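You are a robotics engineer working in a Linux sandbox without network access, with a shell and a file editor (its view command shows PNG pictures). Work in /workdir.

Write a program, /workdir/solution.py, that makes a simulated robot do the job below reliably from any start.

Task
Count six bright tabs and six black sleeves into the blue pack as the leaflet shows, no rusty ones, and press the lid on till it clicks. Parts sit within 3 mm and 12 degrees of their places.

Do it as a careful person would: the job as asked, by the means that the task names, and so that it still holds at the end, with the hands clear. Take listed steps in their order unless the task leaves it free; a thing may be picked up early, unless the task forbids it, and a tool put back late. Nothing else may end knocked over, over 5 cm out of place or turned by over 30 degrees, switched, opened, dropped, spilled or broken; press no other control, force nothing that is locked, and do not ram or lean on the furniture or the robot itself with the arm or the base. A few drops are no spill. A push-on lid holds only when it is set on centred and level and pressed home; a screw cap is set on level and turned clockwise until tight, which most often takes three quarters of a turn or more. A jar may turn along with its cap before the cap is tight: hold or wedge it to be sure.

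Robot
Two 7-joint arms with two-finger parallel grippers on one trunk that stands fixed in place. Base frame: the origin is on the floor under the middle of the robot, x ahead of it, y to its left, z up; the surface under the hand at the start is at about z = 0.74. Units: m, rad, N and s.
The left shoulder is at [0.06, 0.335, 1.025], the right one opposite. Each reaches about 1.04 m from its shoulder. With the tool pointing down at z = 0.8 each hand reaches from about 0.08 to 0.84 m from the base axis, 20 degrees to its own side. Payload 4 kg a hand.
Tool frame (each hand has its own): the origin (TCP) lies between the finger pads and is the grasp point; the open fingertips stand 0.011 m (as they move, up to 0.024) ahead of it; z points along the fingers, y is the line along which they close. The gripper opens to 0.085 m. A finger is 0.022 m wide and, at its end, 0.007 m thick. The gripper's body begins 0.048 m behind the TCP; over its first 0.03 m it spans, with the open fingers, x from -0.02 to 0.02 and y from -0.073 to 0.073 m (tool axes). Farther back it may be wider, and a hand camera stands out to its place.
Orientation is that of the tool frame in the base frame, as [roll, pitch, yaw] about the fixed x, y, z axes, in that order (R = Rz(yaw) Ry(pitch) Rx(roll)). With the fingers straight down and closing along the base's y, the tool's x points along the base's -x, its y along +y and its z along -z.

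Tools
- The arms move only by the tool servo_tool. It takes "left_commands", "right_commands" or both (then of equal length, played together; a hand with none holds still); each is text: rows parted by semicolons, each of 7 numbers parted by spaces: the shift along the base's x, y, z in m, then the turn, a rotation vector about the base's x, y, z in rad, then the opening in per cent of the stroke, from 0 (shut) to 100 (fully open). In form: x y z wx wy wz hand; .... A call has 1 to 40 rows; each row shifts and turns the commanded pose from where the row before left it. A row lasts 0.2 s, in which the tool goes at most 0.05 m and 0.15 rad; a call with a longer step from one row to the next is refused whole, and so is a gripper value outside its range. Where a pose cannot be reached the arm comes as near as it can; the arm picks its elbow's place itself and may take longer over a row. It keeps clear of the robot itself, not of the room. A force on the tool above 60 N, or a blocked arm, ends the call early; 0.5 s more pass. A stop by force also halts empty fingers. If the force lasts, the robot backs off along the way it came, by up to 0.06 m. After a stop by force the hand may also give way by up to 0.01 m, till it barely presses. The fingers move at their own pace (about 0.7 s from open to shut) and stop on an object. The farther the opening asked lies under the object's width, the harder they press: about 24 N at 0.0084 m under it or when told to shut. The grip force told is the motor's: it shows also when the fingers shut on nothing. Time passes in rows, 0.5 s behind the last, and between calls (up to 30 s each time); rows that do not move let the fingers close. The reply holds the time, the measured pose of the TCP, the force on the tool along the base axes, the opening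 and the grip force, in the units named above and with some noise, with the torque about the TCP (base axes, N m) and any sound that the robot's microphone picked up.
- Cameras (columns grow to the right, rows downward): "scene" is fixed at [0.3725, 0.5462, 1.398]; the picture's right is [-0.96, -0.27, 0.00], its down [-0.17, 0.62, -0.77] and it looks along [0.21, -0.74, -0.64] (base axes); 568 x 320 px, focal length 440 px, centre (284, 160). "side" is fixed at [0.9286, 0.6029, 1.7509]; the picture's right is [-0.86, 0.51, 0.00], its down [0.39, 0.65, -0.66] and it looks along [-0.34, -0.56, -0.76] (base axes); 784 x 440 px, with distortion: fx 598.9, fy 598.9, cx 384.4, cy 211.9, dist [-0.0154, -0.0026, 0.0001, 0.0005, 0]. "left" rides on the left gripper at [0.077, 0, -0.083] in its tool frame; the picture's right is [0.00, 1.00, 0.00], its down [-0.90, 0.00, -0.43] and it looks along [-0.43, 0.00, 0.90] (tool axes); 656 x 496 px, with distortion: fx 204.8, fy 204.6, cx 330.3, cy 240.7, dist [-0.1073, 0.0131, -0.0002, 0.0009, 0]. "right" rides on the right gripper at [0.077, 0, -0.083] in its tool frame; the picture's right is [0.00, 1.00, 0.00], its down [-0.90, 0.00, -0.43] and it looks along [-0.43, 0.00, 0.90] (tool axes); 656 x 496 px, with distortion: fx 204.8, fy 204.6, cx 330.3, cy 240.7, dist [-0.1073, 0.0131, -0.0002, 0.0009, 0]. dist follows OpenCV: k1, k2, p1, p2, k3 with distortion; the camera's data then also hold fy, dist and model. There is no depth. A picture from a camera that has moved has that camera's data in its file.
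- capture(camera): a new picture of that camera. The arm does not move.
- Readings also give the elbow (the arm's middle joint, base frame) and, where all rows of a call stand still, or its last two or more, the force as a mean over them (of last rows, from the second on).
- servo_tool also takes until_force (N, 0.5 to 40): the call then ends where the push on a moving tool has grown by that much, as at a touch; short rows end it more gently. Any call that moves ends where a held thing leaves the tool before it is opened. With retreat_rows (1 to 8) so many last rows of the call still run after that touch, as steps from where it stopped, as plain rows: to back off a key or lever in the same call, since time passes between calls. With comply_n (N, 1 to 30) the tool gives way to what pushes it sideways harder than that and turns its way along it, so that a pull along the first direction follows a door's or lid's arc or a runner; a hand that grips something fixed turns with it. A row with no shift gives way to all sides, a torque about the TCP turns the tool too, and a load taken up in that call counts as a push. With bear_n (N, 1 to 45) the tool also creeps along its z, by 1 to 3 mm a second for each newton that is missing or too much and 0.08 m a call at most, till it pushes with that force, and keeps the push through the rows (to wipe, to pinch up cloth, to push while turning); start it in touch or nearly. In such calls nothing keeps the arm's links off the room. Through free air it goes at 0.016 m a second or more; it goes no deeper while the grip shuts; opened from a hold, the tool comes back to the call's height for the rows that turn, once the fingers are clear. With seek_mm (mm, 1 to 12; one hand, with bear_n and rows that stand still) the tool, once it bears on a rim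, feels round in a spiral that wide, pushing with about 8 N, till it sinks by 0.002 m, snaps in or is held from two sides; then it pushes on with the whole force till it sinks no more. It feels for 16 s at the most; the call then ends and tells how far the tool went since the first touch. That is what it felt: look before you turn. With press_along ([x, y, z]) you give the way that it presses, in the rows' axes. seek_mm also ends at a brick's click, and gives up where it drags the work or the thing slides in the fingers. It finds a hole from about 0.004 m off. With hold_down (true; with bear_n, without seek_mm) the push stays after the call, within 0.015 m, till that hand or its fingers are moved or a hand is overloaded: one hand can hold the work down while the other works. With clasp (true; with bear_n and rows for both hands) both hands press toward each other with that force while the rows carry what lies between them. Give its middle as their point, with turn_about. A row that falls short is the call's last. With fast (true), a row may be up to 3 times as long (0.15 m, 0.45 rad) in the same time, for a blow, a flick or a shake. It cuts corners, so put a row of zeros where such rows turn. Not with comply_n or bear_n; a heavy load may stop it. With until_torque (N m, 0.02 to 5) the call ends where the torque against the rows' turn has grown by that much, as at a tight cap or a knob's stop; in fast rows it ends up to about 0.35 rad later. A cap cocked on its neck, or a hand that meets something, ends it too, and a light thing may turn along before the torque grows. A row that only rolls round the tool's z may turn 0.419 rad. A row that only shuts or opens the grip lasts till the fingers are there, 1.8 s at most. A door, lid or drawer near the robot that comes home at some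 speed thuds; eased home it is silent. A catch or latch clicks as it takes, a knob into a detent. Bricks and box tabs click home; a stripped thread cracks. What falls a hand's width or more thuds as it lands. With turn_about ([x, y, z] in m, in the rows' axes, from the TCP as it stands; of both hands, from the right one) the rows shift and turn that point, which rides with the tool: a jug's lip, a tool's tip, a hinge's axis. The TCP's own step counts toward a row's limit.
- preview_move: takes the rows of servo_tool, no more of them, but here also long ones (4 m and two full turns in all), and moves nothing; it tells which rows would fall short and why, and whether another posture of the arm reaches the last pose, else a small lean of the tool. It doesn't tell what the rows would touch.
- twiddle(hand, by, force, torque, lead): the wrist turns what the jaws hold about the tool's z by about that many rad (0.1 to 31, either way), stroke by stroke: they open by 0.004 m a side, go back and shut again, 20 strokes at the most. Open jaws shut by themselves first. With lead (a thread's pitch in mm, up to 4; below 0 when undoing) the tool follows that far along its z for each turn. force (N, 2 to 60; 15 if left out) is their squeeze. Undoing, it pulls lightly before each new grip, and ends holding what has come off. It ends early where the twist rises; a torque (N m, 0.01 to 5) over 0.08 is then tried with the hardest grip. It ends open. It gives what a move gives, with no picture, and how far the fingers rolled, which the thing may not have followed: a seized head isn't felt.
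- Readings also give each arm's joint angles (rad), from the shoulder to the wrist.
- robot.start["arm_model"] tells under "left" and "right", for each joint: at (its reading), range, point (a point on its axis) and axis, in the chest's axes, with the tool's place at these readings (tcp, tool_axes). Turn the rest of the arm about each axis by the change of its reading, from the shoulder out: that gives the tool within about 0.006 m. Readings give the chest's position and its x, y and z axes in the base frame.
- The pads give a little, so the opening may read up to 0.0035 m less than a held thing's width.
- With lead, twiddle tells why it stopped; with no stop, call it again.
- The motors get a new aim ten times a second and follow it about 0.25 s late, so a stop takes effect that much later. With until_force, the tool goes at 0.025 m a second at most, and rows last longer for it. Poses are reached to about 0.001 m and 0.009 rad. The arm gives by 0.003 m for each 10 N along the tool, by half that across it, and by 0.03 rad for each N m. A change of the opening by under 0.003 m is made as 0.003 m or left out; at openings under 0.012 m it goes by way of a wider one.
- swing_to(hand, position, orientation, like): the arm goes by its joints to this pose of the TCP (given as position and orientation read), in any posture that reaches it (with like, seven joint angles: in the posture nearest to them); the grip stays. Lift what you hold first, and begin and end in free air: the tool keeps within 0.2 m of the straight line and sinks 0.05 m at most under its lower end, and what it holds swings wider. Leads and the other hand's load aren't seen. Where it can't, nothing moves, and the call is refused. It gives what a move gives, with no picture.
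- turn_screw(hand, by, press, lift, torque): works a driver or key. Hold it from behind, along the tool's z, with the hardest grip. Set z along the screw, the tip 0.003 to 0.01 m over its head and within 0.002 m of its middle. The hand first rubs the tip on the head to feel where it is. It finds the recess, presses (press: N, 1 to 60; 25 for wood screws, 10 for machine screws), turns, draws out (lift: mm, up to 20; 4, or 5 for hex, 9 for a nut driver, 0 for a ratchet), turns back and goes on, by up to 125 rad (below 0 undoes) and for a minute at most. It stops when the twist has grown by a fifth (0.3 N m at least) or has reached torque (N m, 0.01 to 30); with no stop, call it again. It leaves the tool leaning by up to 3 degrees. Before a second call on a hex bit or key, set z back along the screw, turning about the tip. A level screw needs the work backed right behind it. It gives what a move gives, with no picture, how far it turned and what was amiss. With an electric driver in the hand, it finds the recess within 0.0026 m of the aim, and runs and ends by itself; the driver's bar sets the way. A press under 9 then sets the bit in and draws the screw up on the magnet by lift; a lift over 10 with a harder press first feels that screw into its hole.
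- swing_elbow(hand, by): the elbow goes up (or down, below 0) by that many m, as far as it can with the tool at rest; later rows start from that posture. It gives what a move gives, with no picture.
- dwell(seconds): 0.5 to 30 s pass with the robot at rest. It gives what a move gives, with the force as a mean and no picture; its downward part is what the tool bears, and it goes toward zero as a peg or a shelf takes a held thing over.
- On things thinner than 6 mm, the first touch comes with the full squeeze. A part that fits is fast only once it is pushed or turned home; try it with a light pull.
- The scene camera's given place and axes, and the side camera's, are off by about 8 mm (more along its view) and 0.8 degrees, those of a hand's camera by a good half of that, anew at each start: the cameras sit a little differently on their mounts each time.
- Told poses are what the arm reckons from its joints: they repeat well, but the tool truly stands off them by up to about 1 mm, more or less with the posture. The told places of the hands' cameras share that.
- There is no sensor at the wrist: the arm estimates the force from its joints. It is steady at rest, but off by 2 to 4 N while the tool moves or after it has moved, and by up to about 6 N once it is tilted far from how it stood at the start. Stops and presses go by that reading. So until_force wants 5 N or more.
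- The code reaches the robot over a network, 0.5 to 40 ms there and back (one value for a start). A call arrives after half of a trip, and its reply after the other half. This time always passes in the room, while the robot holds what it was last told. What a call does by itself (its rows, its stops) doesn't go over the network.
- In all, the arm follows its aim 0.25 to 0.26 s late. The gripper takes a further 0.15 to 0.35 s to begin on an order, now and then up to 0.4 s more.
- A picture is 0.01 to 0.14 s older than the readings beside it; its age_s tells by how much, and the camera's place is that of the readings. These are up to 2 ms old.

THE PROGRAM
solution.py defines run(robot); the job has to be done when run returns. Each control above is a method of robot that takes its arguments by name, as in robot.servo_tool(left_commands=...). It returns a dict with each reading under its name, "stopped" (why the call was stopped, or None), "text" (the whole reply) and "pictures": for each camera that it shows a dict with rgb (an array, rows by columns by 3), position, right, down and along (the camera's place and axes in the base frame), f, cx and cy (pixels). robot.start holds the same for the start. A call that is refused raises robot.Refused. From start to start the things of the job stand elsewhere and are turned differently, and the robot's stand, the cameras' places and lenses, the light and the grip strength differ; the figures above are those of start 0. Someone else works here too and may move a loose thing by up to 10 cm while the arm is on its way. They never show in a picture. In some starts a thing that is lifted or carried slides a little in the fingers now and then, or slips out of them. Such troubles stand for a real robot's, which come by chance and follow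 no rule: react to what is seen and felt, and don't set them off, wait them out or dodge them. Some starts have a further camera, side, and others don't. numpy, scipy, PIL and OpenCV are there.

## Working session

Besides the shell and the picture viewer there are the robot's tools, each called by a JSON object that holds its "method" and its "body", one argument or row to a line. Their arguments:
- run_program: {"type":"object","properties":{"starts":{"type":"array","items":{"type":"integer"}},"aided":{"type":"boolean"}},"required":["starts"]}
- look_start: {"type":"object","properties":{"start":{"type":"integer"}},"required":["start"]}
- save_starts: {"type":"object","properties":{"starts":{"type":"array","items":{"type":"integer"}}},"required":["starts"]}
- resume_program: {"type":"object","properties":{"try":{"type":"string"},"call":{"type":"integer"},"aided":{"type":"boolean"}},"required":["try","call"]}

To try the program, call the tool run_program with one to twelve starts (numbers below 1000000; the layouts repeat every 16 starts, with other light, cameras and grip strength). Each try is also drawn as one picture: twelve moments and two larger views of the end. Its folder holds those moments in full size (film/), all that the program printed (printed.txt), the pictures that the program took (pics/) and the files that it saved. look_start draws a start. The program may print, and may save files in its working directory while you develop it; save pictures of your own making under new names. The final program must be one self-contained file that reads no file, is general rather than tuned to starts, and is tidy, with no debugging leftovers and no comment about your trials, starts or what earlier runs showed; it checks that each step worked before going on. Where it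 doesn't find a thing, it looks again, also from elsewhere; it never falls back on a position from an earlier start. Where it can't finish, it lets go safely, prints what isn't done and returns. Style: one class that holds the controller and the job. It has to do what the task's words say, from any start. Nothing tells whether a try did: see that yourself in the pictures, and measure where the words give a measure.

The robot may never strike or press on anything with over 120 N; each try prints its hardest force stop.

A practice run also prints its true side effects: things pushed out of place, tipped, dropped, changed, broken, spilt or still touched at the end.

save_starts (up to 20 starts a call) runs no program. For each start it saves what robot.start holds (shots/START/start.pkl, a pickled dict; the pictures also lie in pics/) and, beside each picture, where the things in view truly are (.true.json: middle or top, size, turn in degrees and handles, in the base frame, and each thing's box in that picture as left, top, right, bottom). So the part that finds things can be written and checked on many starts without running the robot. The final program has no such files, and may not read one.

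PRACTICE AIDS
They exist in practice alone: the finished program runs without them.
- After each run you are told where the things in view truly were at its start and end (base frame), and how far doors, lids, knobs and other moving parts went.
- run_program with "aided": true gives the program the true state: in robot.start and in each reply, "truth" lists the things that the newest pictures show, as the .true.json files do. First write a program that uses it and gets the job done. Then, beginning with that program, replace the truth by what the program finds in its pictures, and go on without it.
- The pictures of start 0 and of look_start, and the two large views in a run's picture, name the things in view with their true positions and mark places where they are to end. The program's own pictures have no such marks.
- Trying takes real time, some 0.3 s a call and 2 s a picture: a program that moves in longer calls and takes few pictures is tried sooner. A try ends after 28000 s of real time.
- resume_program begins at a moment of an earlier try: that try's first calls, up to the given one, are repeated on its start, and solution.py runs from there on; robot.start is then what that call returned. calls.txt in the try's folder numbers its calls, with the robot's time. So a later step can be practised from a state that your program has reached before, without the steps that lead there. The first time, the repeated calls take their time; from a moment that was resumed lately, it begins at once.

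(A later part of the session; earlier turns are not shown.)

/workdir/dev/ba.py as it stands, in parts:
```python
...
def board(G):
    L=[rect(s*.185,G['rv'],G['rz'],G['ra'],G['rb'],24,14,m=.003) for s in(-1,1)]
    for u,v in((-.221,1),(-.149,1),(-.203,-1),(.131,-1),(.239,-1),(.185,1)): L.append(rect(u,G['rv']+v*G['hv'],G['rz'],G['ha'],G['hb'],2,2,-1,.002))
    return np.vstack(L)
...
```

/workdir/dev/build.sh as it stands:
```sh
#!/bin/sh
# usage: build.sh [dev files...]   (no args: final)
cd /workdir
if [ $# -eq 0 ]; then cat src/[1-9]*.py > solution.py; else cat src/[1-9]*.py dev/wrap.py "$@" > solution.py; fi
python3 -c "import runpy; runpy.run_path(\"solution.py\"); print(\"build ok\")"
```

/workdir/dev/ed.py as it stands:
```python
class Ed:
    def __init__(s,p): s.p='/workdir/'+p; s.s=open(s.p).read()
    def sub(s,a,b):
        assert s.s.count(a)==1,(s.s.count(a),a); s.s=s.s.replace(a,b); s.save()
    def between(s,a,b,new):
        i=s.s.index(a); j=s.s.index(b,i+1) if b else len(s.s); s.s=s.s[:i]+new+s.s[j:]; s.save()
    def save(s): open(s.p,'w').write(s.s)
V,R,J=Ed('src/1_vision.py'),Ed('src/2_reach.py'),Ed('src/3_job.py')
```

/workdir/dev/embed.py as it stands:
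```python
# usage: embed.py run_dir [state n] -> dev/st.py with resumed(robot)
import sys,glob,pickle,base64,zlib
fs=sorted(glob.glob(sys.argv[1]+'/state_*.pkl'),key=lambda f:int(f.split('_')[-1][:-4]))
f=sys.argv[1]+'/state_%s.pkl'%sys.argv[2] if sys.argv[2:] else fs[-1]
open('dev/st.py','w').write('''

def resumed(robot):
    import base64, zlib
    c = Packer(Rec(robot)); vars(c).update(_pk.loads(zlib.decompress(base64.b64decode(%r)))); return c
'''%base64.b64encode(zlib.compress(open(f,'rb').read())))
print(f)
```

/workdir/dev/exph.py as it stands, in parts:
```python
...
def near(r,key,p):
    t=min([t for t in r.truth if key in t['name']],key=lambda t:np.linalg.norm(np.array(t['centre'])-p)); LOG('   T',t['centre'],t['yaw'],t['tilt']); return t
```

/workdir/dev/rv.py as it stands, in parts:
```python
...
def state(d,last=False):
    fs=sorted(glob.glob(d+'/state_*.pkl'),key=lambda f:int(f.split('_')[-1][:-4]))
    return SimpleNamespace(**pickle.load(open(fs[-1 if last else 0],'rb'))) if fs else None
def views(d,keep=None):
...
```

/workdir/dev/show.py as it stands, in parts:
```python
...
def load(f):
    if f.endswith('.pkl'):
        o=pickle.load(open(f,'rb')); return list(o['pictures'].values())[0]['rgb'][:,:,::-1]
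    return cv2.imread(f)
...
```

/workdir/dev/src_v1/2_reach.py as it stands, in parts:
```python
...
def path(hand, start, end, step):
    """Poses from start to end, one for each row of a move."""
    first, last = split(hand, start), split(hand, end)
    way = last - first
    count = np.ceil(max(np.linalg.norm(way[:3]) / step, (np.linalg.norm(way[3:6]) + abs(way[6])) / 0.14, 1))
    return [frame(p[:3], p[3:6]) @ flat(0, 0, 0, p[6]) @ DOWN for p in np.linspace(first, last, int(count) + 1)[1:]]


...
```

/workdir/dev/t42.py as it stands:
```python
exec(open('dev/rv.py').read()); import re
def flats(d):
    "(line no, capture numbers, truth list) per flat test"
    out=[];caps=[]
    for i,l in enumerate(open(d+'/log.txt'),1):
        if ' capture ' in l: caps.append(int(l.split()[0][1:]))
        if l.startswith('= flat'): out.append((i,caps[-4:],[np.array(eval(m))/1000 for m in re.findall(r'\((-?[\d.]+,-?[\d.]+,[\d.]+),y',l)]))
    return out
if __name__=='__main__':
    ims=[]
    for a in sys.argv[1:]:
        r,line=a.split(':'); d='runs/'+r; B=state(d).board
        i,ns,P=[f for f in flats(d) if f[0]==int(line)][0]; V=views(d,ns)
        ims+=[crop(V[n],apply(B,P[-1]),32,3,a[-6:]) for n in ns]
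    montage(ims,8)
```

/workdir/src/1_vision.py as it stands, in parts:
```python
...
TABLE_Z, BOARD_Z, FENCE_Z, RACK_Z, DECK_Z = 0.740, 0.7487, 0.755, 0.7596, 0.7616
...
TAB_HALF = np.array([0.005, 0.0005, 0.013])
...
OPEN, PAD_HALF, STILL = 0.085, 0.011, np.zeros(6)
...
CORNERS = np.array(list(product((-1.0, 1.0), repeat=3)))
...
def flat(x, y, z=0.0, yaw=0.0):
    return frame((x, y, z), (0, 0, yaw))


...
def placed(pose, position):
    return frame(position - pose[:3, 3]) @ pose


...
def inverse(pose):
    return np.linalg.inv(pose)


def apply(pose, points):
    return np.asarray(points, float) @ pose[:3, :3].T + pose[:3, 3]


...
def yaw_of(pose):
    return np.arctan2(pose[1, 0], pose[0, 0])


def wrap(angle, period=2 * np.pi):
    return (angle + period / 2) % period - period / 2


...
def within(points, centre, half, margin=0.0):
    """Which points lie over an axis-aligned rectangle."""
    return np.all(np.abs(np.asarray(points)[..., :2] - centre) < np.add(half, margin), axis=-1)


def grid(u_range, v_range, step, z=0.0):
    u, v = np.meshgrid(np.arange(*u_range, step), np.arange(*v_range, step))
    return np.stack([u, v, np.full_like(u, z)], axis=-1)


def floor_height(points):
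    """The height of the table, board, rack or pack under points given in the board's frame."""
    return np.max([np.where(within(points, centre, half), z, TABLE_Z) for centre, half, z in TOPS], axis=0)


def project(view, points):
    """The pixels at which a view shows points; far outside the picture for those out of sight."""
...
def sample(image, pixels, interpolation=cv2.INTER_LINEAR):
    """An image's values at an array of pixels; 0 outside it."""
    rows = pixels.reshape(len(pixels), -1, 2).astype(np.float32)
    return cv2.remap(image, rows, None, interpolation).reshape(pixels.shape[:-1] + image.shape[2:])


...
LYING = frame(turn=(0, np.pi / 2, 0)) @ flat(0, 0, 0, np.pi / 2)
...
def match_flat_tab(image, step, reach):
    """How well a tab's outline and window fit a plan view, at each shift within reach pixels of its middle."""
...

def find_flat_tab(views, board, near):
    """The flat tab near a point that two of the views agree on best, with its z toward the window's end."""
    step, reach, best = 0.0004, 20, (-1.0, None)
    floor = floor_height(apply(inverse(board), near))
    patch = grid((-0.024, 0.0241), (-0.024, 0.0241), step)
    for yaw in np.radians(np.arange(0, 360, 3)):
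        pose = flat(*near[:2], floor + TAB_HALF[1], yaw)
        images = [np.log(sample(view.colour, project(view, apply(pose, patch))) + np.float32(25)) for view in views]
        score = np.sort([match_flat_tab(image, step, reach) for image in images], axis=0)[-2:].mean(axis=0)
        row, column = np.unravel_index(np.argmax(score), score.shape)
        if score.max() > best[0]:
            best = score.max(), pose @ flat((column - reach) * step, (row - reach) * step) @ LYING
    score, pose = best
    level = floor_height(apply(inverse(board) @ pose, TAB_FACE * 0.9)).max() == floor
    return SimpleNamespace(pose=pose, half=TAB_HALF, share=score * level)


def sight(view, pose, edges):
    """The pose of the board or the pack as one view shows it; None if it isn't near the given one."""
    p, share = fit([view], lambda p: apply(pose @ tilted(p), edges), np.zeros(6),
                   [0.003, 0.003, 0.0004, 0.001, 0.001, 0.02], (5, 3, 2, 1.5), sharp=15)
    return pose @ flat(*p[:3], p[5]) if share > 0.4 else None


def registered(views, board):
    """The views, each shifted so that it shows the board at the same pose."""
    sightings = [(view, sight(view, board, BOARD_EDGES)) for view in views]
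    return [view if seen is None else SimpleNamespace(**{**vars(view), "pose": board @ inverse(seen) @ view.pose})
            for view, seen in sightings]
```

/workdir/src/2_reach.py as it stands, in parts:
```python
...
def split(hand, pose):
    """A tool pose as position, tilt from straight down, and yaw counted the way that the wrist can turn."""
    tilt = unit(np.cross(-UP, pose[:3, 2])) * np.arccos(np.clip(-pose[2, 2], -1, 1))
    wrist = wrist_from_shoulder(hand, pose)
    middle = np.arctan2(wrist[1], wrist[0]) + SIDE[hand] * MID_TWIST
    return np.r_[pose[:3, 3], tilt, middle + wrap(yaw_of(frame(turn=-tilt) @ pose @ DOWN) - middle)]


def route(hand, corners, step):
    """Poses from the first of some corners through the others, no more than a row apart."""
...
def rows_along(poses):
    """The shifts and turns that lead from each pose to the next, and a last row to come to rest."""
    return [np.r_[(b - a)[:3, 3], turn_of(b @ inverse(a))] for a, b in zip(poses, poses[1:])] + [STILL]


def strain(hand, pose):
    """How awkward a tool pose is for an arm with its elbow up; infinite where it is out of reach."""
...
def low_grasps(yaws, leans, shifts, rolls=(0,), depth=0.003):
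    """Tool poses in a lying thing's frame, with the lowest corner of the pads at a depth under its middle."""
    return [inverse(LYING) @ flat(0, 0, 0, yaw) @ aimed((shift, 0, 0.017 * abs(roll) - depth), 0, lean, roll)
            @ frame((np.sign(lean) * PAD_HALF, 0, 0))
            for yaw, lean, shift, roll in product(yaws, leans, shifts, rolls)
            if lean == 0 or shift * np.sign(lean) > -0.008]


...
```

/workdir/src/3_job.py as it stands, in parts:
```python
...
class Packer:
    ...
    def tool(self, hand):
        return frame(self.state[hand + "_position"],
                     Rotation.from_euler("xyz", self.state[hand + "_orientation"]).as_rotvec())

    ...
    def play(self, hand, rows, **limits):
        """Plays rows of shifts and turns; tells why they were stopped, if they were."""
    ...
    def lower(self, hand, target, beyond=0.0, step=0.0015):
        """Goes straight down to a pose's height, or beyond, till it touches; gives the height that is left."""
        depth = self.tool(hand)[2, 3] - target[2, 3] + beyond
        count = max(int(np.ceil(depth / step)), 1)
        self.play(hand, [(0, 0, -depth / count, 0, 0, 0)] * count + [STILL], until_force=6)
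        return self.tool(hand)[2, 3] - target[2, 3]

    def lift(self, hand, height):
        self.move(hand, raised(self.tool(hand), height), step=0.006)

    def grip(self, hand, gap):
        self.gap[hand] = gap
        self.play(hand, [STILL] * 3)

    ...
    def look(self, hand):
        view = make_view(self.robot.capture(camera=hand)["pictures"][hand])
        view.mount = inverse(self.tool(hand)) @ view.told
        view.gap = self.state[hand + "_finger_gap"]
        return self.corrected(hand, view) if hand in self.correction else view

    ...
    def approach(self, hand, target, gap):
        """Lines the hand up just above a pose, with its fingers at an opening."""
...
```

View /workdir/dev/a.png

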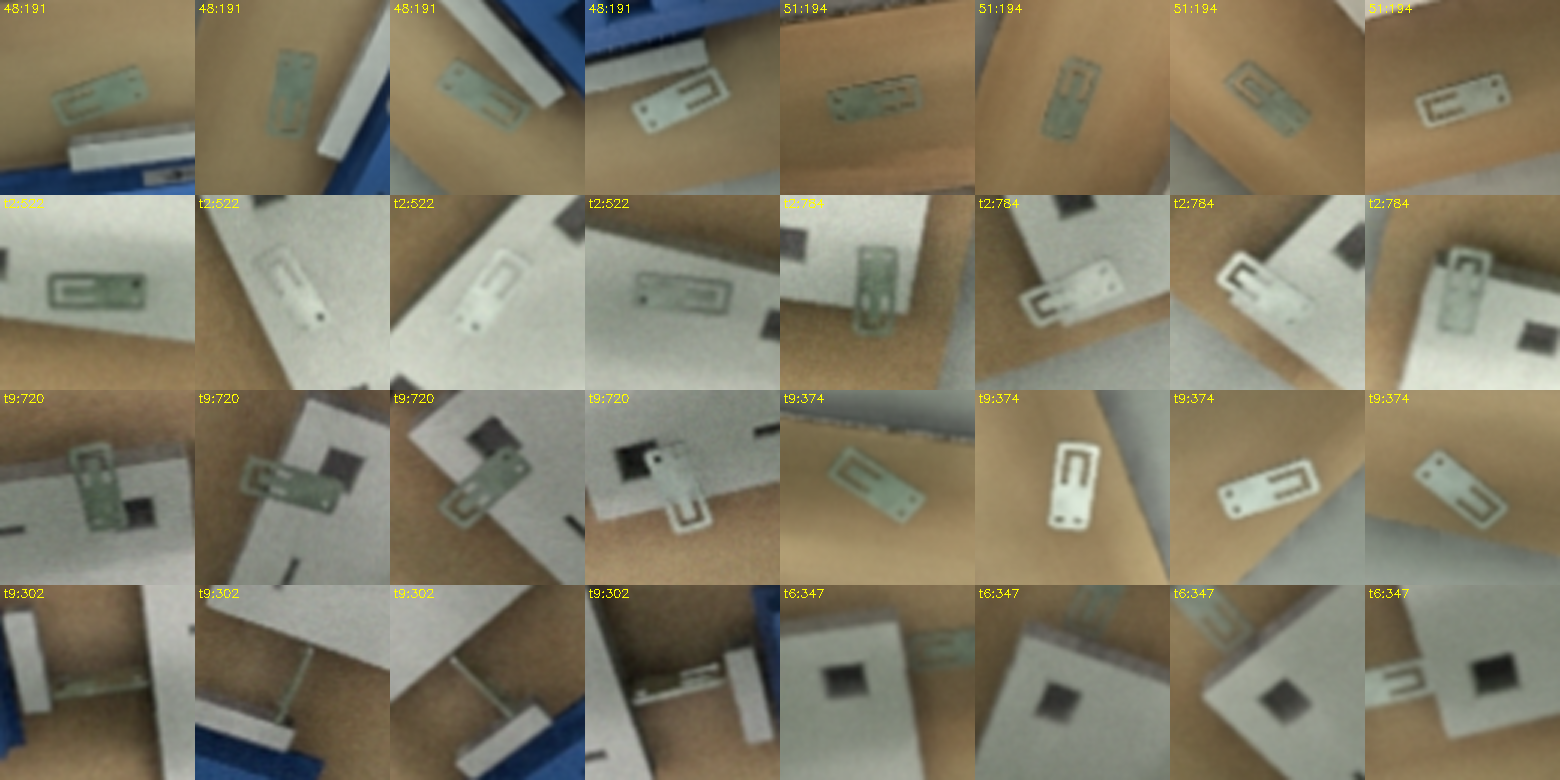

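```bash
cd /workdir && cat > dev/t43.py <<'EOF'
exec(open('dev/t42.py').read().split("if __name__")[0]); import os
if not os.path.exists('dev/flat.cache'):
    C=[]
    for d in sorted(glob.glob('runs/021_start*')):
        B=state(d).board; seen=[]; F=[]
        for i,ns,P in flats(d):
            p=P[min(1,len(P)-1)]
            if all(np.linalg.norm(p-q)>.005 for q in seen): seen.append(p); F.append((i,ns,p,len(P)>1 and abs(p[2]-floor_height(p))<.002))
        V=views(d,sum([f[1] for f in F],[]))
        for i,ns,p,isflat in F:
            vs=[SimpleNamespace(**{k:getattr(v,k) for k in 'pose focal centre dist field colour'.split()}) for v in registered([V[n] for n in ns],B)]
            C.append((f'{d[-2:]}:{i}',vs,B,apply(B,p),isflat))
    pickle.dump(C,open('dev/flat.cache','wb'))
C=pickle.load(open('dev/flat.cache','rb'))
def match(image, step, reach, k):
    def at(x, y):
        row, column = np.round(np.array([y, x]) / step).astype(int) + len(image) // 2
        return image[row - reach:row + reach + 1, column - reach:column + reach + 1]
    metal=np.mean([at(x,y) for x in (-0.008,-0.005,-0.002) for y in (-0.002,0.002)],axis=0)
    def off(x,y): return np.linalg.norm(at(x,y)-metal,axis=-1)
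    scores = []
    for s in (-1, 1):
        sides = [off(x, s * 0.006) - off(x, s * 0.004) for x in np.linspace(-0.011, 0.011, 7)]
        ends = [off(s * 0.014, y) - off(s * 0.0122, y) for y in np.linspace(-0.0035, 0.0035, 5)]
        slit = [2*off(x, s * 0.0021) - off(x, 0) - off(x, s * 0.0041) for x in np.linspace(0.0025, 0.0095, 5)]
        scores += [np.tanh(np.array(steps) / k).mean(axis=0) for steps in (sides, sides, ends, slit)]
    return np.mean(scores, axis=0)
def old(image,step,reach,k): return match_flat_tab(image*k,step,reach)
VAR=[(old,1),(old,2),(match,.08)]
for tag,vs,B,c,isflat in sorted(C,key=lambda c:c[4]):
    step,reach=.0004,14; near=c+(.001,-.001,0); floor=floor_height(apply(inverse(B),near)); patch=grid((-.022,.0221),(-.022,.0221),step); S=[]; yaws=np.radians(np.arange(0,360,4))
    for yaw in yaws:
        pose=flat(*near[:2],floor+.0005,yaw); ims=[np.log(sample(v.colour,project(v,apply(pose,patch)))+np.float32(25)) for v in vs]
        S.append([np.mean([f(im,step,reach,k) for im in ims],axis=0) for f,k in VAR])
    S=np.array(S); out=''
    for j in range(len(VAR)):
        y,r,cl=np.unravel_index(np.argmax(S[:,j]),S[:,j].shape); p=apply(flat(*near[:2],0,yaws[y]),((cl-reach)*step,(r-reach)*step,0))
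        opp=max(S[(y+45+e)%90,j].max() for e in (-1,0,1))
        out+=f' | {S[:,j].max():.2f} {S[:,j].max()-opp:.2f} y{y*4:3d} e{np.linalg.norm((p-c)[:2])*1000:.1f}'
    print(tag,int(isflat),out,flush=True)
EOF
time python3 dev/t43.py
```

```text
t4:246 0  | 0.54 0.16 y136 e7.8 | 0.67 0.14 y136 e7.8 | 0.42 0.08 y328 e7.1
48:122 0  | 0.50 0.15 y 84 e0.4 | 0.66 0.17 y 84 e0.4 | 0.39 0.05 y264 e3.3
51:125 0  | 0.38 0.10 y288 e3.6 | 0.52 0.11 y284 e3.5 | 0.47 0.04 y264 e4.7
t6:347 0  | 0.37 0.07 y232 e5.1 | 0.49 0.06 y232 e5.1 | 0.52 0.07 y176 e4.2
t9:302 0  | 0.49 0.15 y272 e1.5 | 0.65 0.18 y272 e1.5 | 0.40 0.02 y 84 e3.4
t1:271 1  | 0.78 0.29 y268 e1.8 | 0.89 0.27 y268 e1.8 | 0.85 0.36 y276 e0.8
t2:522 1  | 0.53 0.16 y272 e1.9 | 0.73 0.20 y272 e1.9 | 0.49 0.06 y276 e1.2
t2:784 1  | 0.60 0.18 y356 e2.1 | 0.78 0.18 y356 e2.1 | 0.65 0.19 y  0 e0.6
t4:315 1  | 0.77 0.26 y268 e0.9 | 0.88 0.22 y264 e1.3 | 0.80 0.41 y268 e0.3
t4:339 1  | 0.77 0.20 y232 e1.4 | 0.91 0.18 y232 e1.4 | 0.81 0.43 y236 e0.3
t4:360 1  | 0.83 0.28 y188 e0.4 | 0.94 0.27 y188 e0.4 | 0.96 0.54 y188 e0.8
t4:461 1  | 0.75 0.28 y168 e0.9 | 0.90 0.28 y160 e1.4 | 0.94 0.51 y164 e0.9
t4:482 1  | 0.85 0.30 y172 e1.2 | 0.95 0.27 y172 e1.2 | 0.98 0.47 y168 e0.8
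t4:575 1  | 0.63 0.12 y196 e0.8 | 0.77 0.05 y200 e1.5 | 0.81 0.44 y196 e0.5
t4:648 1  | 0.76 0.21 y100 e0.0 | 0.87 0.17 y100 e0.0 | 0.88 0.44 y100 e0.4
t4:669 1  | 0.76 0.20 y 88 e0.6 | 0.88 0.19 y 88 e0.6 | 0.70 0.20 y 88 e0.6
48:191 1  | 0.49 0.14 y292 e0.6 | 0.69 0.16 y284 e1.2 | 0.80 0.40 y280 e0.0
51:194 1  | 0.53 0.17 y 96 e0.8 | 0.76 0.26 y 88 e1.5 | 0.77 0.38 y 96 e0.8
t6:259 1  | 0.54 0.09 y356 e0.2 | 0.70 0.04 y348 e2.0 | 0.53 0.07 y180 e1.8
t6:416 1  | 0.85 0.29 y308 e0.3 | 0.96 0.27 y308 e0.3 | 0.99 0.37 y308 e0.3
t9:149 1  | 0.75 0.21 y356 e0.4 | 0.86 0.17 y356 e0.4 | 0.64 0.15 y356 e0.7
t9:172 1  | 0.76 0.26 y268 e0.3 | 0.86 0.23 y268 e0.3 | 0.67 0.09 y264 e1.1
t9:196 1  | 0.73 0.14 y204 e1.7 | 0.87 0.11 y204 e0.6 | 0.75 0.20 y204 e0.6
t9:374 1  | 0.76 0.28 y232 e1.2 | 0.90 0.30 y236 e1.5 | 0.90 0.52 y240 e0.4
t9:398 1  | 0.75 0.26 y212 e1.5 | 0.90 0.27 y212 e1.5 | 0.77 0.34 y212 e0.5
t9:421 1  | 0.80 0.31 y188 e0.5 | 0.92 0.30 y188 e0.5 | 0.71 0.34 y184 e1.1
t9:466 1  | 0.77 0.32 y172 e0.9 | 0.90 0.32 y172 e0.9 | 0.69 0.37 y176 e1.1
real	1m6.010s
user	1m5.070s
sys	0m0.834s
```

```bash
cd /workdir && cat > dev/t44.py <<'EOF'
src=open('dev/t43.py').read()
exec(src[:src.index('VAR=')])
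def pattern(step):
    plan=grid((-0.016,0.0161),(-0.008,0.0081),step)
    return np.float32(within(plan,(0,0),(.013,.005)) ^ within(plan,(0.0056,0),(.0056,.0033)) ^ within(plan,(0.0046,0),(.0046,.0014)))
def band(im,a,b): return cv2.GaussianBlur(im,(0,0),a)-cv2.GaussianBlur(im,(0,0),b)
def ncc(image,step,reach,k):
    b,sc=k
    T=np.tanh(band(pattern(step),1.2,b)/.15); I=band(image,.6,b); m=np.linalg.norm(I,axis=-1,keepdims=True); I=I/(m+sc)
    r=np.linalg.norm(cv2.filter2D(I,-1,T/np.abs(T).sum()),axis=-1); h=len(r)//2
    return r[h-reach:h+reach+1,h-reach:h+reach+1]
VAR=[(ncc,(3,.01)),(ncc,(3,.03)),(ncc,(2,.01)),(ncc,(5,.02))]
exec(src[src.index('for tag,vs,B,c,isflat in sorted'):])
EOF
time python3 dev/t44.py
```

```text
t4:246 0  | 0.17 0.02 y 84 e4.8 | 0.14 0.01 y 80 e2.4 | 0.16 0.03 y 80 e6.2 | 0.20 0.01 y 84 e6.9
48:122 0  | 0.16 0.03 y260 e1.6 | 0.14 0.03 y260 e1.6 | 0.15 0.03 y260 e1.6 | 0.15 0.02 y268 e3.8
51:125 0  | 0.16 0.00 y 96 e2.7 | 0.13 0.01 y276 e6.3 | 0.16 0.03 y276 e6.3 | 0.18 0.00 y256 e7.3
t6:347 0  | 0.28 0.02 y356 e4.5 | 0.23 0.02 y356 e4.5 | 0.23 0.01 y356 e4.5 | 0.32 0.02 y356 e4.5
t9:302 0  | 0.18 0.02 y272 e4.3 | 0.14 0.02 y272 e4.3 | 0.16 0.00 y272 e4.3 | 0.18 0.02 y260 e4.7
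t1:271 1  | 0.47 0.19 y276 e0.8 | 0.40 0.17 y276 e0.8 | 0.43 0.16 y276 e0.8 | 0.48 0.19 y280 e1.2
t2:522 1  | 0.42 0.17 y276 e0.7 | 0.31 0.12 y276 e0.7 | 0.38 0.15 y276 e0.7 | 0.37 0.14 y280 e0.8
t2:784 1  | 0.30 0.09 y  4 e0.4 | 0.25 0.12 y348 e1.7 | 0.28 0.09 y  4 e0.4 | 0.30 0.11 y348 e1.7
t4:315 1  | 0.53 0.19 y268 e0.7 | 0.44 0.17 y268 e0.7 | 0.47 0.17 y268 e0.7 | 0.55 0.21 y268 e0.7
t4:339 1  | 0.54 0.22 y236 e0.3 | 0.45 0.18 y236 e0.3 | 0.49 0.19 y236 e0.3 | 0.55 0.23 y236 e0.3
t4:360 1  | 0.64 0.23 y188 e0.4 | 0.53 0.19 y188 e0.4 | 0.60 0.21 y188 e0.4 | 0.62 0.24 y188 e0.4
t4:461 1  | 0.59 0.21 y168 e0.6 | 0.48 0.17 y164 e0.6 | 0.54 0.19 y168 e0.6 | 0.60 0.22 y164 e0.6
t4:482 1  | 0.64 0.22 y168 e0.9 | 0.54 0.20 y168 e0.9 | 0.59 0.20 y168 e0.9 | 0.64 0.24 y168 e0.9
t4:575 1  | 0.56 0.17 y196 e0.5 | 0.44 0.14 y196 e0.5 | 0.51 0.14 y196 e0.5 | 0.55 0.19 y196 e0.5
t4:648 1  | 0.55 0.22 y100 e0.4 | 0.44 0.18 y100 e0.4 | 0.53 0.20 y100 e0.4 | 0.49 0.21 y100 e0.4
t4:669 1  | 0.29 0.14 y 72 e2.8 | 0.24 0.10 y 76 e2.4 | 0.27 0.12 y 76 e2.5 | 0.31 0.07 y 84 e2.5
48:191 1  | 0.45 0.17 y280 e0.6 | 0.32 0.12 y280 e0.6 | 0.37 0.14 y280 e0.6 | 0.45 0.17 y280 e0.6
51:194 1  | 0.44 0.17 y 96 e0.8 | 0.31 0.12 y 96 e0.8 | 0.36 0.14 y 96 e0.8 | 0.44 0.16 y 96 e0.7
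t6:259 1  | 0.39 0.07 y356 e0.2 | 0.29 0.04 y356 e0.2 | 0.34 0.06 y356 e0.2 | 0.38 0.04 y356 e0.5
t6:416 1  | 0.56 0.23 y308 e0.6 | 0.47 0.19 y308 e0.6 | 0.50 0.21 y308 e0.6 | 0.58 0.23 y308 e0.6
t9:149 1  | 0.56 0.20 y356 e0.4 | 0.46 0.16 y356 e0.4 | 0.51 0.19 y356 e0.4 | 0.55 0.18 y356 e0.4
t9:172 1  | 0.42 0.14 y268 e0.3 | 0.34 0.11 y268 e0.7 | 0.40 0.15 y268 e0.7 | 0.39 0.11 y272 e0.3
t9:196 1  | 0.29 0.04 y216 e2.3 | 0.24 0.03 y216 e2.3 | 0.27 0.05 y216 e1.9 | 0.26 0.00 y216 e2.3
t9:374 1  | 0.56 0.20 y240 e0.2 | 0.45 0.16 y240 e0.2 | 0.48 0.17 y240 e0.2 | 0.58 0.22 y240 e0.2
t9:398 1  | 0.49 0.18 y216 e0.3 | 0.40 0.15 y212 e0.2 | 0.43 0.14 y216 e0.3 | 0.52 0.20 y216 e0.3
t9:421 1  | 0.48 0.18 y188 e0.6 | 0.39 0.15 y188 e0.6 | 0.41 0.16 y188 e0.6 | 0.52 0.20 y188 e0.6
t9:466 1  | 0.44 0.15 y176 e0.3 | 0.36 0.13 y176 e0.3 | 0.37 0.13 y176 e0.2 | 0.49 0.18 y176 e0.3
real	2m38.543s
user	2m37.799s
sys	0m0.437s
```

```bash
cd /workdir && cat > dev/t44.py <<'EOF'
src=open('dev/t43.py').read()
exec(src[:src.index('VAR=')])
def pattern(step):
    plan=grid((-0.016,0.0161),(-0.008,0.0081),step)
    return np.float32(within(plan,(0,0),(.013,.005)) ^ within(plan,(0.0056,0),(.0056,.0033)) ^ within(plan,(0.0046,0),(.0046,.0014))),plan[...,0]
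def band(im,a,b): return cv2.GaussianBlur(im,(0,0),a)-cv2.GaussianBlur(im,(0,0),b)
P,X=pattern(.0004); T=np.tanh(band(P,1.2,3)/.15); T/=np.abs(T).sum()
def ncc(image,step,reach,cuts):
    h=len(image)//2; image=image[h-20-reach:h+21+reach,h-40-reach:h+41+reach]
    I=band(image,.6,3); m=np.linalg.norm(I,axis=-1,keepdims=True); I=I/(m+.01); part=np.digitize(X,cuts)
    return sum(np.linalg.norm(cv2.filter2D(I,-1,T*(part==i)),axis=-1) for i in range(len(cuts)+1))[20:-20,40:-40]
VAR=[(ncc,[.003]),(ncc,[-.002,.005]),(ncc,[-.007,0,.004,.008])]
exec(src[src.index('for tag,vs,B,c,isflat in sorted'):])
EOF
time python3 dev/t44.py
```

```text
t4:246 0  | 0.17 0.02 y 84 e4.8 | 0.19 0.02 y 80 e6.2 | 0.21 0.01 y 84 e4.8
48:122 0  | 0.17 0.01 y260 e1.6 | 0.19 0.02 y260 e2.1 | 0.22 0.02 y 92 e3.4
51:125 0  | 0.16 0.02 y 80 e4.7 | 0.16 0.01 y 92 e3.2 | 0.17 0.00 y 84 e4.8
t6:347 0  | 0.28 0.02 y356 e4.5 | 0.28 0.02 y356 e4.5 | 0.28 0.02 y356 e4.5
t9:302 0  | 0.18 0.01 y260 e2.7 | 0.21 0.02 y260 e3.0 | 0.22 0.02 y260 e3.0
t1:271 1  | 0.47 0.19 y276 e0.8 | 0.47 0.18 y276 e0.8 | 0.47 0.18 y276 e0.8
t2:522 1  | 0.42 0.17 y276 e0.7 | 0.42 0.17 y276 e0.7 | 0.42 0.17 y276 e0.7
t2:784 1  | 0.40 0.17 y  4 e0.7 | 0.44 0.18 y  4 e0.7 | 0.44 0.13 y  4 e0.7
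t4:315 1  | 0.53 0.19 y268 e0.7 | 0.53 0.18 y268 e0.7 | 0.53 0.18 y268 e0.7
t4:339 1  | 0.54 0.22 y236 e0.3 | 0.54 0.22 y236 e0.3 | 0.54 0.21 y236 e0.3
t4:360 1  | 0.65 0.23 y188 e0.4 | 0.65 0.23 y188 e0.4 | 0.65 0.23 y188 e0.4
t4:461 1  | 0.60 0.21 y164 e0.6 | 0.60 0.21 y168 e0.4 | 0.60 0.21 y168 e0.4
t4:482 1  | 0.65 0.23 y168 e0.9 | 0.65 0.23 y168 e0.9 | 0.65 0.23 y168 e0.9
t4:575 1  | 0.56 0.17 y196 e0.5 | 0.56 0.17 y196 e0.5 | 0.57 0.17 y196 e0.5
t4:648 1  | 0.55 0.22 y100 e0.4 | 0.55 0.22 y100 e0.4 | 0.55 0.22 y100 e0.4
t4:669 1  | 0.49 0.24 y 88 e0.6 | 0.57 0.24 y 88 e0.6 | 0.55 0.18 y 88 e0.6
48:191 1  | 0.45 0.18 y280 e0.6 | 0.45 0.18 y280 e0.6 | 0.46 0.17 y280 e0.6
51:194 1  | 0.44 0.17 y 96 e0.8 | 0.44 0.17 y 96 e0.8 | 0.45 0.17 y 96 e0.8
t6:259 1  | 0.39 0.07 y356 e0.2 | 0.39 0.07 y356 e0.2 | 0.39 0.06 y356 e0.2
t6:416 1  | 0.56 0.23 y308 e0.6 | 0.56 0.24 y308 e0.6 | 0.56 0.23 y308 e0.6
t9:149 1  | 0.57 0.21 y356 e0.4 | 0.59 0.22 y356 e0.4 | 0.58 0.21 y356 e0.4
t9:172 1  | 0.47 0.19 y268 e0.3 | 0.47 0.19 y268 e0.3 | 0.49 0.19 y264 e0.4
t9:196 1  | 0.41 0.20 y204 e0.3 | 0.44 0.18 y204 e0.3 | 0.43 0.16 y204 e0.3
t9:374 1  | 0.56 0.20 y240 e0.2 | 0.56 0.20 y240 e0.2 | 0.56 0.20 y240 e0.2
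t9:398 1  | 0.50 0.17 y212 e0.2 | 0.50 0.17 y216 e0.3 | 0.50 0.17 y212 e0.2
t9:421 1  | 0.48 0.18 y188 e0.6 | 0.48 0.18 y188 e0.6 | 0.48 0.16 y188 e0.6
t9:466 1  | 0.45 0.15 y176 e0.3 | 0.45 0.15 y176 e0.3 | 0.47 0.17 y176 e0.2
real	4m18.436s
user	4m17.095s
sys	0m0.301s
```

```bash
cd /workdir && cat > /tmp/e3.py <<'EOF'
exec(open('/workdir/dev/ed.py').read())
V.between('def match_flat_tab', 'def sight(', '''def fine_detail(image, softness):
    """The fine detail of a plan view, with all contrasts well over softness made alike."""
    detail = np.atleast_3d(cv2.GaussianBlur(image, (0, 0), 0.7) - cv2.GaussianBlur(image, (0, 0), 2.4))
    return detail / (np.linalg.norm(detail, axis=-1, keepdims=True) + softness)


def tab_stencils(yaw, step):
    """Filters for the foot, the middle and the window's end of a flat tab, which may each lie on another ground."""
    local = apply(flat(0, 0, 0, -yaw), grid((-0.017, 0.0171), (-0.017, 0.0171), step))
    slit = within(local, (0.0056, 0), (0.0056, 0.0033)) & ~within(local, (0.0046, 0), (0.0046, 0.0014))
    stencil = fine_detail(np.float32(within(local, (0, 0), TAB_HALF[::-2]) & ~slit), 0.1)[..., 0]
    return [stencil * (np.digitize(local[..., 0], (-0.002, 0.005)) == part) / np.abs(stencil).sum() for part in range(3)]


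def find_flat_tab(views, board, near):
    """The tab that lies flat near a point, with its z toward the window's end; None if there is none."""
    step, place, tabs = 0.0005, apply(inverse(board), near), []
    for floor in np.unique(floor_height(place + 0.012 * CORNERS)):
        plan = grid((-0.036, 0.036), (-0.036, 0.036), step) + (*place[:2], floor + TAB_HALF[1])
        points, level = apply(board, plan), (floor_height(plan) == floor) & within(plan, place[:2], (0.022, 0.022))
        images = [fine_detail(np.log(sample(view.colour, project(view, points)) + np.float32(25)), 0.01)
                  for view in views]
        for yaw in np.radians(np.arange(2, 360, 4)):
            score = level * sum(np.linalg.norm(cv2.filter2D(image, -1, stencil), axis=-1)
                                for stencil in tab_stencils(yaw, step) for image in images) / len(images)
            peak = np.unravel_index(np.argmax(score), score.shape)
            tabs.append(SimpleNamespace(pose=flat(*points[peak], yaw + yaw_of(board)) @ LYING, share=score[peak]))
    return max((tab for tab in tabs if tab.share > 0.33), key=lambda tab: tab.share, default=None)


''')
EOF
python3 /tmp/e3.py; cat > dev/t45.py <<'EOF'
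exec(open('dev/rv.py').read())
src=open('src/1_vision.py').read(); exec(src[src.index('def find_flat_tab'):src.index('def sight')].replace('> 0.33','> 0'))
C=sorted(pickle.load(open('dev/flat.cache','rb')),key=lambda c:c[4]); t0=time.time()
for tag,vs,B,c,isflat in C:
    f=find_flat_tab(vs,B,c+(.004,-.003,0)); print(tag,int(isflat),'%.2f y%.0f e%.1f;'%(f.share,np.degrees(yaw_of(f.pose@inverse(LYING)))%360,np.linalg.norm(f.pose[:3,3]-c)*1000),end=' ')
print((time.time()-t0)/len(C))
for tag,vs,B,c,isflat in C[::3]:
    print('%.2f'%find_flat_tab(vs,B,c+(.0,.05*np.sign(c[1]-B[1,3]),0)).share,end=' ')
EOF
time python3 dev/t45.py; grep -n "#" runs/021_start9/log.txt | sed -n '/^14[0-9]:/p;/^15[0-9]:/p' | cut -c1-170; ls runs/021_start9/state_* | head -8
```

```text
t4:246 0 0.24 y341 e20.7; 48:122 0 0.29 y357 e20.6; 51:125 0 0.19 y90 e24.4; t6:347 0 0.28 y357 e3.9; t9:302 0 0.26 y176 e18.9; t1:271 1 0.42 y276 e0.8; t2:522 1 0.37 y279 e0.6; t2:784 1 0.40 y3 e0.4; t4:315 1 0.48 y269 e1.2; t4:339 1 0.52 y173 e22.2; t4:360 1 0.58 y189 e0.3; t4:461 1 0.55 y165 e0.6; t4:482 1 0.58 y169 e1.1; t4:575 1 0.52 y193 e0.8; t4:648 1 0.50 y101 e0.5; t4:669 1 0.51 y89 e0.6; 48:191 1 0.42 y281 e0.5; 51:194 1 0.41 y94 e0.6; t6:259 1 0.35 y357 e0.3; t6:416 1 0.50 y309 e0.4; t9:149 1 0.51 y356 e0.4; t9:172 1 0.40 y272 e0.4; t9:196 1 0.40 y204 e0.4; t9:374 1 0.51 y236 e0.4; t9:398 1 0.46 y212 e0.4; t9:421 1 0.45 y188 e0.5; t9:466 1 0.41 y176 e0.4; 8.924303151943066
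0.23 0.35 0.25 0.18 0.15 0.16 0.24 0.17 0.15 141:  #104 servo r t=174.1 [0.6608, -0.3217, 0.8192] F [0.2, 0.5, 0.0] gap 0.0852 0.1   
142:  #105 capture right 
143:  #106 servo r t=176.9 [0.6611, -0.3234, 0.8195] F [0.3, 0.8, 0.3] gap 0.0852 0.1   
144:  #107 capture right 
145:  #108 servo r t=179.8 [0.6611, -0.322, 0.8204] F [0.0, 0.2, -0.3] gap 0.0852 0.1   
146:  #109 capture right 
147:  #110 servo r t=182.7 [0.6604, -0.322, 0.8197] F [0.5, -1.1, 0.3] gap 0.0852 0.1   
148:  #111 capture right 
151:  #112 servo r t=189.7 [0.6628, -0.3235, 0.8166] F [-0.3, 0.2, -0.3] gap 0.0 21.2   
152:  #113 servo r t=190.8 [0.6605, -0.3223, 0.8056] F [0.0, 0.5, -0.3] gap 0.0 21.6   
153:  #114 servo r t=191.8 [0.6614, -0.3231, 0.8058] F [-0.1, 0.3, -0.3] gap 0.0 21.6   
154:  #115 servo r t=195.0 [0.6616, -0.3227, 0.7849] F [0.0, 0.2, 1.2] gap 0.0 18.6 {'until_force': 6} stopped in row 12 (right hand): FORCE 
156:  #116 servo r t=203.5 [0.6435, -0.2708, 0.7842] F [-0.5, -0.4, 7.9] gap 0.0 20.7 {'bear_n': 8}  
157:  #117 servo r t=204.5 [0.6428, -0.2704, 0.7844] F [3.2, -0.9, 7.4] gap 0.0 21.4 {'bear_n': 8}  
158:  #118 servo r t=205.4 [0.6374, -0.2682, 0.7844] F [3.2, -1.0, 6.4] gap 0.0 21.6 {'bear_n': 8}  
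159:  #119 servo r t=207.4 [0.6339, -0.2667, 0.8137] F [0.8, 0.8, -0.3] gap 0.0 21.8   
runs/021_start9/state_103.pkl
runs/021_start9/state_120.pkl
runs/021_start9/state_138.pkl
runs/021_start9/state_164.pkl
runs/021_start9/state_179.pkl
runs/021_start9/state_215.pkl
runs/021_start9/state_269.pkl
runs/021_start9/state_288.pkl
real	5m13.705s
user	5m5.805s
sys	0m0.343s
```

```bash
cd /workdir && python3 dev/embed.py runs/021_start9 103 && cat > dev/exp7.py <<'EOF'


def run(robot):
    c = resumed(robot); h = 'right'; c.working = h; c.gap[h] = OPEN
    def true_tab(prev):
        c.look(h); t = min((t for t in c.robot.truth if 'bright' in t['name']), key=lambda t: np.linalg.norm(t['centre'] - prev[:3, 3]))
        P = flat(*t['centre'][:2], RACK_Z + .0005, np.radians(t['yaw'] + 90)) @ LYING
        return P
    P = true_tab(c.fallen_tab.pose); home = apply(c.board, (.185, -.012, RACK_Z + .0005)); sgn = 1
    for mode, F, k, gap in [('bear', 8, 0, 0), ('bear', 20, 0, 0), ('bear', 20, 1, 0), ('pos', 3, 0, 0), ('pos', 6, 0, 0), ('pos', 3, 1, 0), ('pos', 6, 1, 0), ('pos', 3, 1, .012), ('pos', 6, 1, .012), ('pos', 6, 0, 0)]:
        holds = low_grasps([k * np.pi / 2, k * np.pi / 2 + np.pi], [0], [0], depth=-0.001); sgn = -sgn
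        G = placed(flat(0, 0, 0, sgn * np.pi / 2) @ P, home + c.board[:3, 0] * .015 * sgn)
        hold = min(holds, key=lambda x: strain(h, P @ x) + strain(h, G @ x) + abs(split(h, P @ x)[6] - split(h, G @ x)[6]))
        poses = route(h, [P @ hold, placed(G, P[:3, 3]) @ hold, G @ hold], .005)
        c.approach(h, poses[0], gap); c.lower(h, poses[0], beyond=.002, step=.002)
        if mode == 'bear': c.play(h, [STILL] * 6 + rows_along(poses), bear_n=F)
        else:
            c.play(h, [np.r_[0, 0, -F / 1000, 0, 0, 0], STILL] + rows_along(poses))
        e = (c.tool(h) - poses[-1])[:3, 3] * 1000; f = c.state[h + '_force']
        c.lift(h, .035); c.grip(h, .05); P = true_tab(G)
        print(mode, F, k, gap, 'tool err', e.round(1), 'F', f, 'tab err', ((P - G)[:2, 3] * 1000).round(1), 'yaw err %.0f' % (sgn * np.degrees(wrap(yaw_of(P @ inverse(G))))))
EOF
sh dev/build.sh dev/main.py dev/st.py dev/exp7.py
```

```text
runs/021_start9/state_103.pkl
build ok
```

{"method": "resume_program", "body": {
  "try": "021_start9",
  "call": 111,
  "aided": true
}}

```text
start 9: the program ran to its end; ended at 360 s after 90 calls; force stops 1, the hardest at 60 N; side effects: none; picture: runs/022_start9/film.png
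truly, at the start (base frame, m): bright steel tab middle [0.674, 0.107, 0.764], turned -94.0 degrees; black plastic sleeve middle [0.641, -0.23, 0.759], turned 29.0 degrees; black plastic sleeve middle [0.52, -0.177, 0.75], turned -2.0 degrees; bright steel tab middle [0.72, 0.05, 0.764], turned -94.0 degrees; black plastic sleeve middle [0.748, 0.049, 0.759], turned -13.0 degrees; black plastic sleeve middle [0.742, -0.261, 0.759], turned 34.0 degrees; black plastic sleeve middle [0.603, -0.085, 0.759], turned -84.0 degrees; black plastic sleeve middle [0.572, -0.122, 0.744], turned 76.0 degrees; clear pack lid middle [0.756, -0.107, 0.765], turned -82.0 degrees; rusty reject tab middle [0.669, 0.036, 0.764], turned -94.0 degrees; blue pack middle [0.663, -0.131, 0.755], turned -94.0 degrees; counting work board middle [0.693, -0.133, 0.75], turned -94.0 degrees
truly, at the end (base frame, m): bright steel tab middle [0.674, 0.107, 0.764], turned -94.0 degrees; black plastic sleeve middle [0.641, -0.23, 0.759], turned 29.0 degrees; black plastic sleeve middle [0.52, -0.177, 0.75], turned -2.0 degrees; bright steel tab middle [0.72, 0.05, 0.764], turned -94.0 degrees; black plastic sleeve middle [0.748, 0.049, 0.759], turned -13.0 degrees; black plastic sleeve middle [0.742, -0.261, 0.759], turned 34.0 degrees; bright steel tab middle [0.676, -0.146, 0.765], turned -94.0 degrees; bright steel tab middle [0.673, -0.305, 0.76], turned -71.0 degrees; black plastic sleeve middle [0.603, -0.085, 0.759], turned -84.0 degrees; black plastic sleeve middle [0.572, -0.122, 0.744], turned 76.0 degrees; clear pack lid middle [0.756, -0.107, 0.765], turned -82.0 degrees; rusty reject tab middle [0.697, -0.283, 0.764], turned -94.0 degrees; blue pack middle [0.663, -0.133, 0.755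], turned -94.0 degrees; counting work board middle [0.693, -0.133, 0.75], turned -94.0 degrees; counted pack leaflet middle [0.944, -0.223, 0.873], turned -91.0 degrees; rusty reject tab middle [0.669, 0.036, 0.764], turned -94.0 degrees
bear 8 0 0 tool err [ 1.1 -1.2 -1.4] F [1.0, -1.0, 6.0] tab err [ 2.2 -0.8] yaw err -51
bear 20 0 0 tool err [ 5.6  6.2 -1.2] F [0.8, 8.3, 19.0] tab err [ 0.2 -3.8] yaw err -68
bear 20 1 0 tool err [ 4.4 -8.8 -1.4] F [-0.8, -7.7, 19.5] tab err [-2.8  3.2] yaw err -89
pos 3 0 0 tool err [ 1.7  3.3 -1.1] F [1.2, 1.7, 5.7] tab err [1.2 1.2] yaw err -60
pos 6 0 0 tool err [ 2.  -3.2 -1.1] F [-0.5, -3.0, 8.7] tab err [ 1.2 -2.8] yaw err -33
pos 3 1 0 tool err [ 1.4  1.8 -1.1] F [0.6, 3.2, 6.2] tab err [2.2 1.2] yaw err -49
pos 6 1 0 tool err [ 2.1 -4.8 -1.2] F [1.6, -4.2, 9.8] tab err [0.2 0.2] yaw err -74
pos 3 1 0.012 tool err [ 0.6  2.5 -0.8] F [1.9, 2.5, 6.1] tab err [1.2 7.2] yaw err -27
pos 6 1 0.012 tool err [ 2.5 -3.8 -1.1] F [0.6, -4.1, 11.2] tab err [ 2.2 -2.8] yaw err -30
pos 6 0 0 tool err [ 5.2 28.2 -1. ] F [0.0, 0.5, -0.2] tab err [ 6.2 27.2] yaw err -50
```

```bash
cd /workdir && python3 - <<'EOF'
s=open('dev/exp7.py').read()
i=s.index("    for mode, F, k, gap in"); j=s.index("\n",i)
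s=s[:i]+"    for mode, F, k, gap in [('pos', 0, 1, .012), ('pos', 1, 1, .012), ('pos', 1, 1, .016), ('pos', 2, 1, .016), ('bear', 2, 1, .012), ('bear', 4, 1, .012), ('bear', 4, 1, .016), ('slow', 2, 1, .012), ('slow', 2, 1, .016), ('pos', 2, 0, .013), ('pos', 2, 0, .013), ('pos', 2, 0, .006), ('pos', 2, 0, .006)]:"+s[j:]
s=s.replace("""            c.play(h, [np.r_[0, 0, -F / 1000, 0, 0, 0], STILL] + rows_along(poses))
""","""            c.play(h, [np.r_[0, 0, -F / 1000, 0, 0, 0], STILL]); n = 3 if mode == 'slow' else 1
            if c.play(h, [r / n for r in rows_along(poses) for _ in range(n)], until_force=20): print('stopped')
""").replace("c.lift(h, .035); c.grip(h, .05);","c.play(h, [np.r_[0, 0, .005, 0, 0, 0]] * 7); c.grip(h, .05);")
open('dev/exp7.py','w').write(s)
EOF
sh dev/build.sh dev/main.py dev/st.py dev/exp7.py
```

```text
build ok
```

{"method": "resume_program", "body": {
  "try": "021_start9",
  "call": 111,
  "aided": true
}}

```text
start 9: the program ran to its end; ended at 406 s after 121 calls; force stops 2, the hardest at 60 N; side effects: none; picture: runs/023_start9/film.png
truly, at the start (base frame, m): bright steel tab middle [0.674, 0.107, 0.764], turned -94.0 degrees; black plastic sleeve middle [0.641, -0.23, 0.759], turned 29.0 degrees; black plastic sleeve middle [0.52, -0.177, 0.75], turned -2.0 degrees; bright steel tab middle [0.72, 0.05, 0.764], turned -94.0 degrees; black plastic sleeve middle [0.748, 0.049, 0.759], turned -13.0 degrees; black plastic sleeve middle [0.742, -0.261, 0.759], turned 34.0 degrees; black plastic sleeve middle [0.603, -0.085, 0.759], turned -84.0 degrees; black plastic sleeve middle [0.572, -0.122, 0.744], turned 76.0 degrees; clear pack lid middle [0.756, -0.107, 0.765], turned -82.0 degrees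; rusty reject tab middle [0.669, 0.036, 0.764], turned -94.0 degrees; blue pack middle [0.663, -0.131, 0.755], turned -94.0 degrees; counting work board middle [0.693, -0.133, 0.75], turned -94.0 degrees
truly, at the end (base frame, m): bright steel tab middle [0.674, 0.107, 0.764], turned -94.0 degrees; black plastic sleeve middle [0.641, -0.23, 0.759], turned 29.0 degrees; bright steel tab middle [0.667, 0.0, 0.764], turned -94.0 degrees; black plastic sleeve middle [0.52, -0.177, 0.75], turned -2.0 degrees; bright steel tab middle [0.72, 0.05, 0.764], turned -94.0 degrees; black plastic sleeve middle [0.748, 0.049, 0.759], turned -13.0 degrees; black plastic sleeve middle [0.742, -0.261, 0.759], turned 34.0 degrees; bright steel tab middle [0.676, -0.146, 0.765], turned -94.0 degrees; bright steel tab middle [0.668, -0.303, 0.76], turned -136.0 degrees; black plastic sleeve middle [0.603, -0.085, 0.759], turned -84.0 degrees; black plastic sleeve middle [0.572, -0.122, 0.744], turned 76.0 degrees; bright steel tab middle [0.693, -0.355, 0.764], turned -94.0 degrees; clear pack lid middle [0.756, -0.107, 0.765], turned -82.0 degrees; blue pack middle [0.663, -0.133, 0.755], turned -94.0 degrees; counting work board middle [0.693, -0.133, 0.75], turned -94.0 degrees; counted pack leaflet middle [0.944, -0.223, 0.873], turned -91.0 degrees
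pos 0 1 0.012 tool err [ 0.4 -0.4 -0.7] F [1.0, -0.2, 2.5] tab err [-1.8 -6.8] yaw err -38
pos 1 1 0.012 tool err [ 0.6  1.5 -0.7] F [1.0, 2.0, 4.8] tab err [1.2 3.2] yaw err -25
pos 1 1 0.016 tool err [ 0.8 -1.4 -1. ] F [0.8, -1.8, 5.5] tab err [-0.8 -6.8] yaw err -30
stopped
pos 2 1 0.016 tool err [ 1.3 25.2 -0.6] F [1.2, 0.2, 0.0] tab err [ 2.2 24.2] yaw err -42
bear 2 1 0.012 tool err [-0.  -0.1 -0.7] F [1.5, 1.0, -0.3] tab err [ 1.2 -2.8] yaw err -37
bear 4 1 0.012 tool err [ 0.   0.9 -0.8] F [0.2, 1.1, 2.6] tab err [1.2 8.2] yaw err -30
bear 4 1 0.016 tool err [ 1.1 -0.6 -0.8] F [1.0, -0.3, 4.1] tab err [ 0.2 -4.8] yaw err -37
stopped
slow 2 1 0.012 tool err [ 3.  25.5  0.8] F [1.0, 0.1, 0.6] tab err [ 2.2 25.2] yaw err -42
slow 2 1 0.016 tool err [ 1.2 -1.4 -1.2] F [0.6, -1.3, 5.2] tab err [3.2 1.2] yaw err -54
pos 2 0 0.013 tool err [ 1.8  2.1 -0.7] F [-0.2, 2.6, 6.0] tab err [-0.8 -0.8] yaw err -47
pos 2 0 0.013 tool err [ 0.7 -0.9 -0.7] F [0.0, -0.7, 5.7] tab err [-0.8 -0.8] yaw err -38
pos 2 0 0.006 tool err [ 0.1  2.2 -0.9] F [0.8, 2.3, 5.0] tab err [-1.8  4.2] yaw err -30
pos 2 0 0.006 tool err [-0.1 -1.4 -0.9] F [1.0, -2.0, 5.3] tab err [-0.8 -0.8] yaw err -30
```

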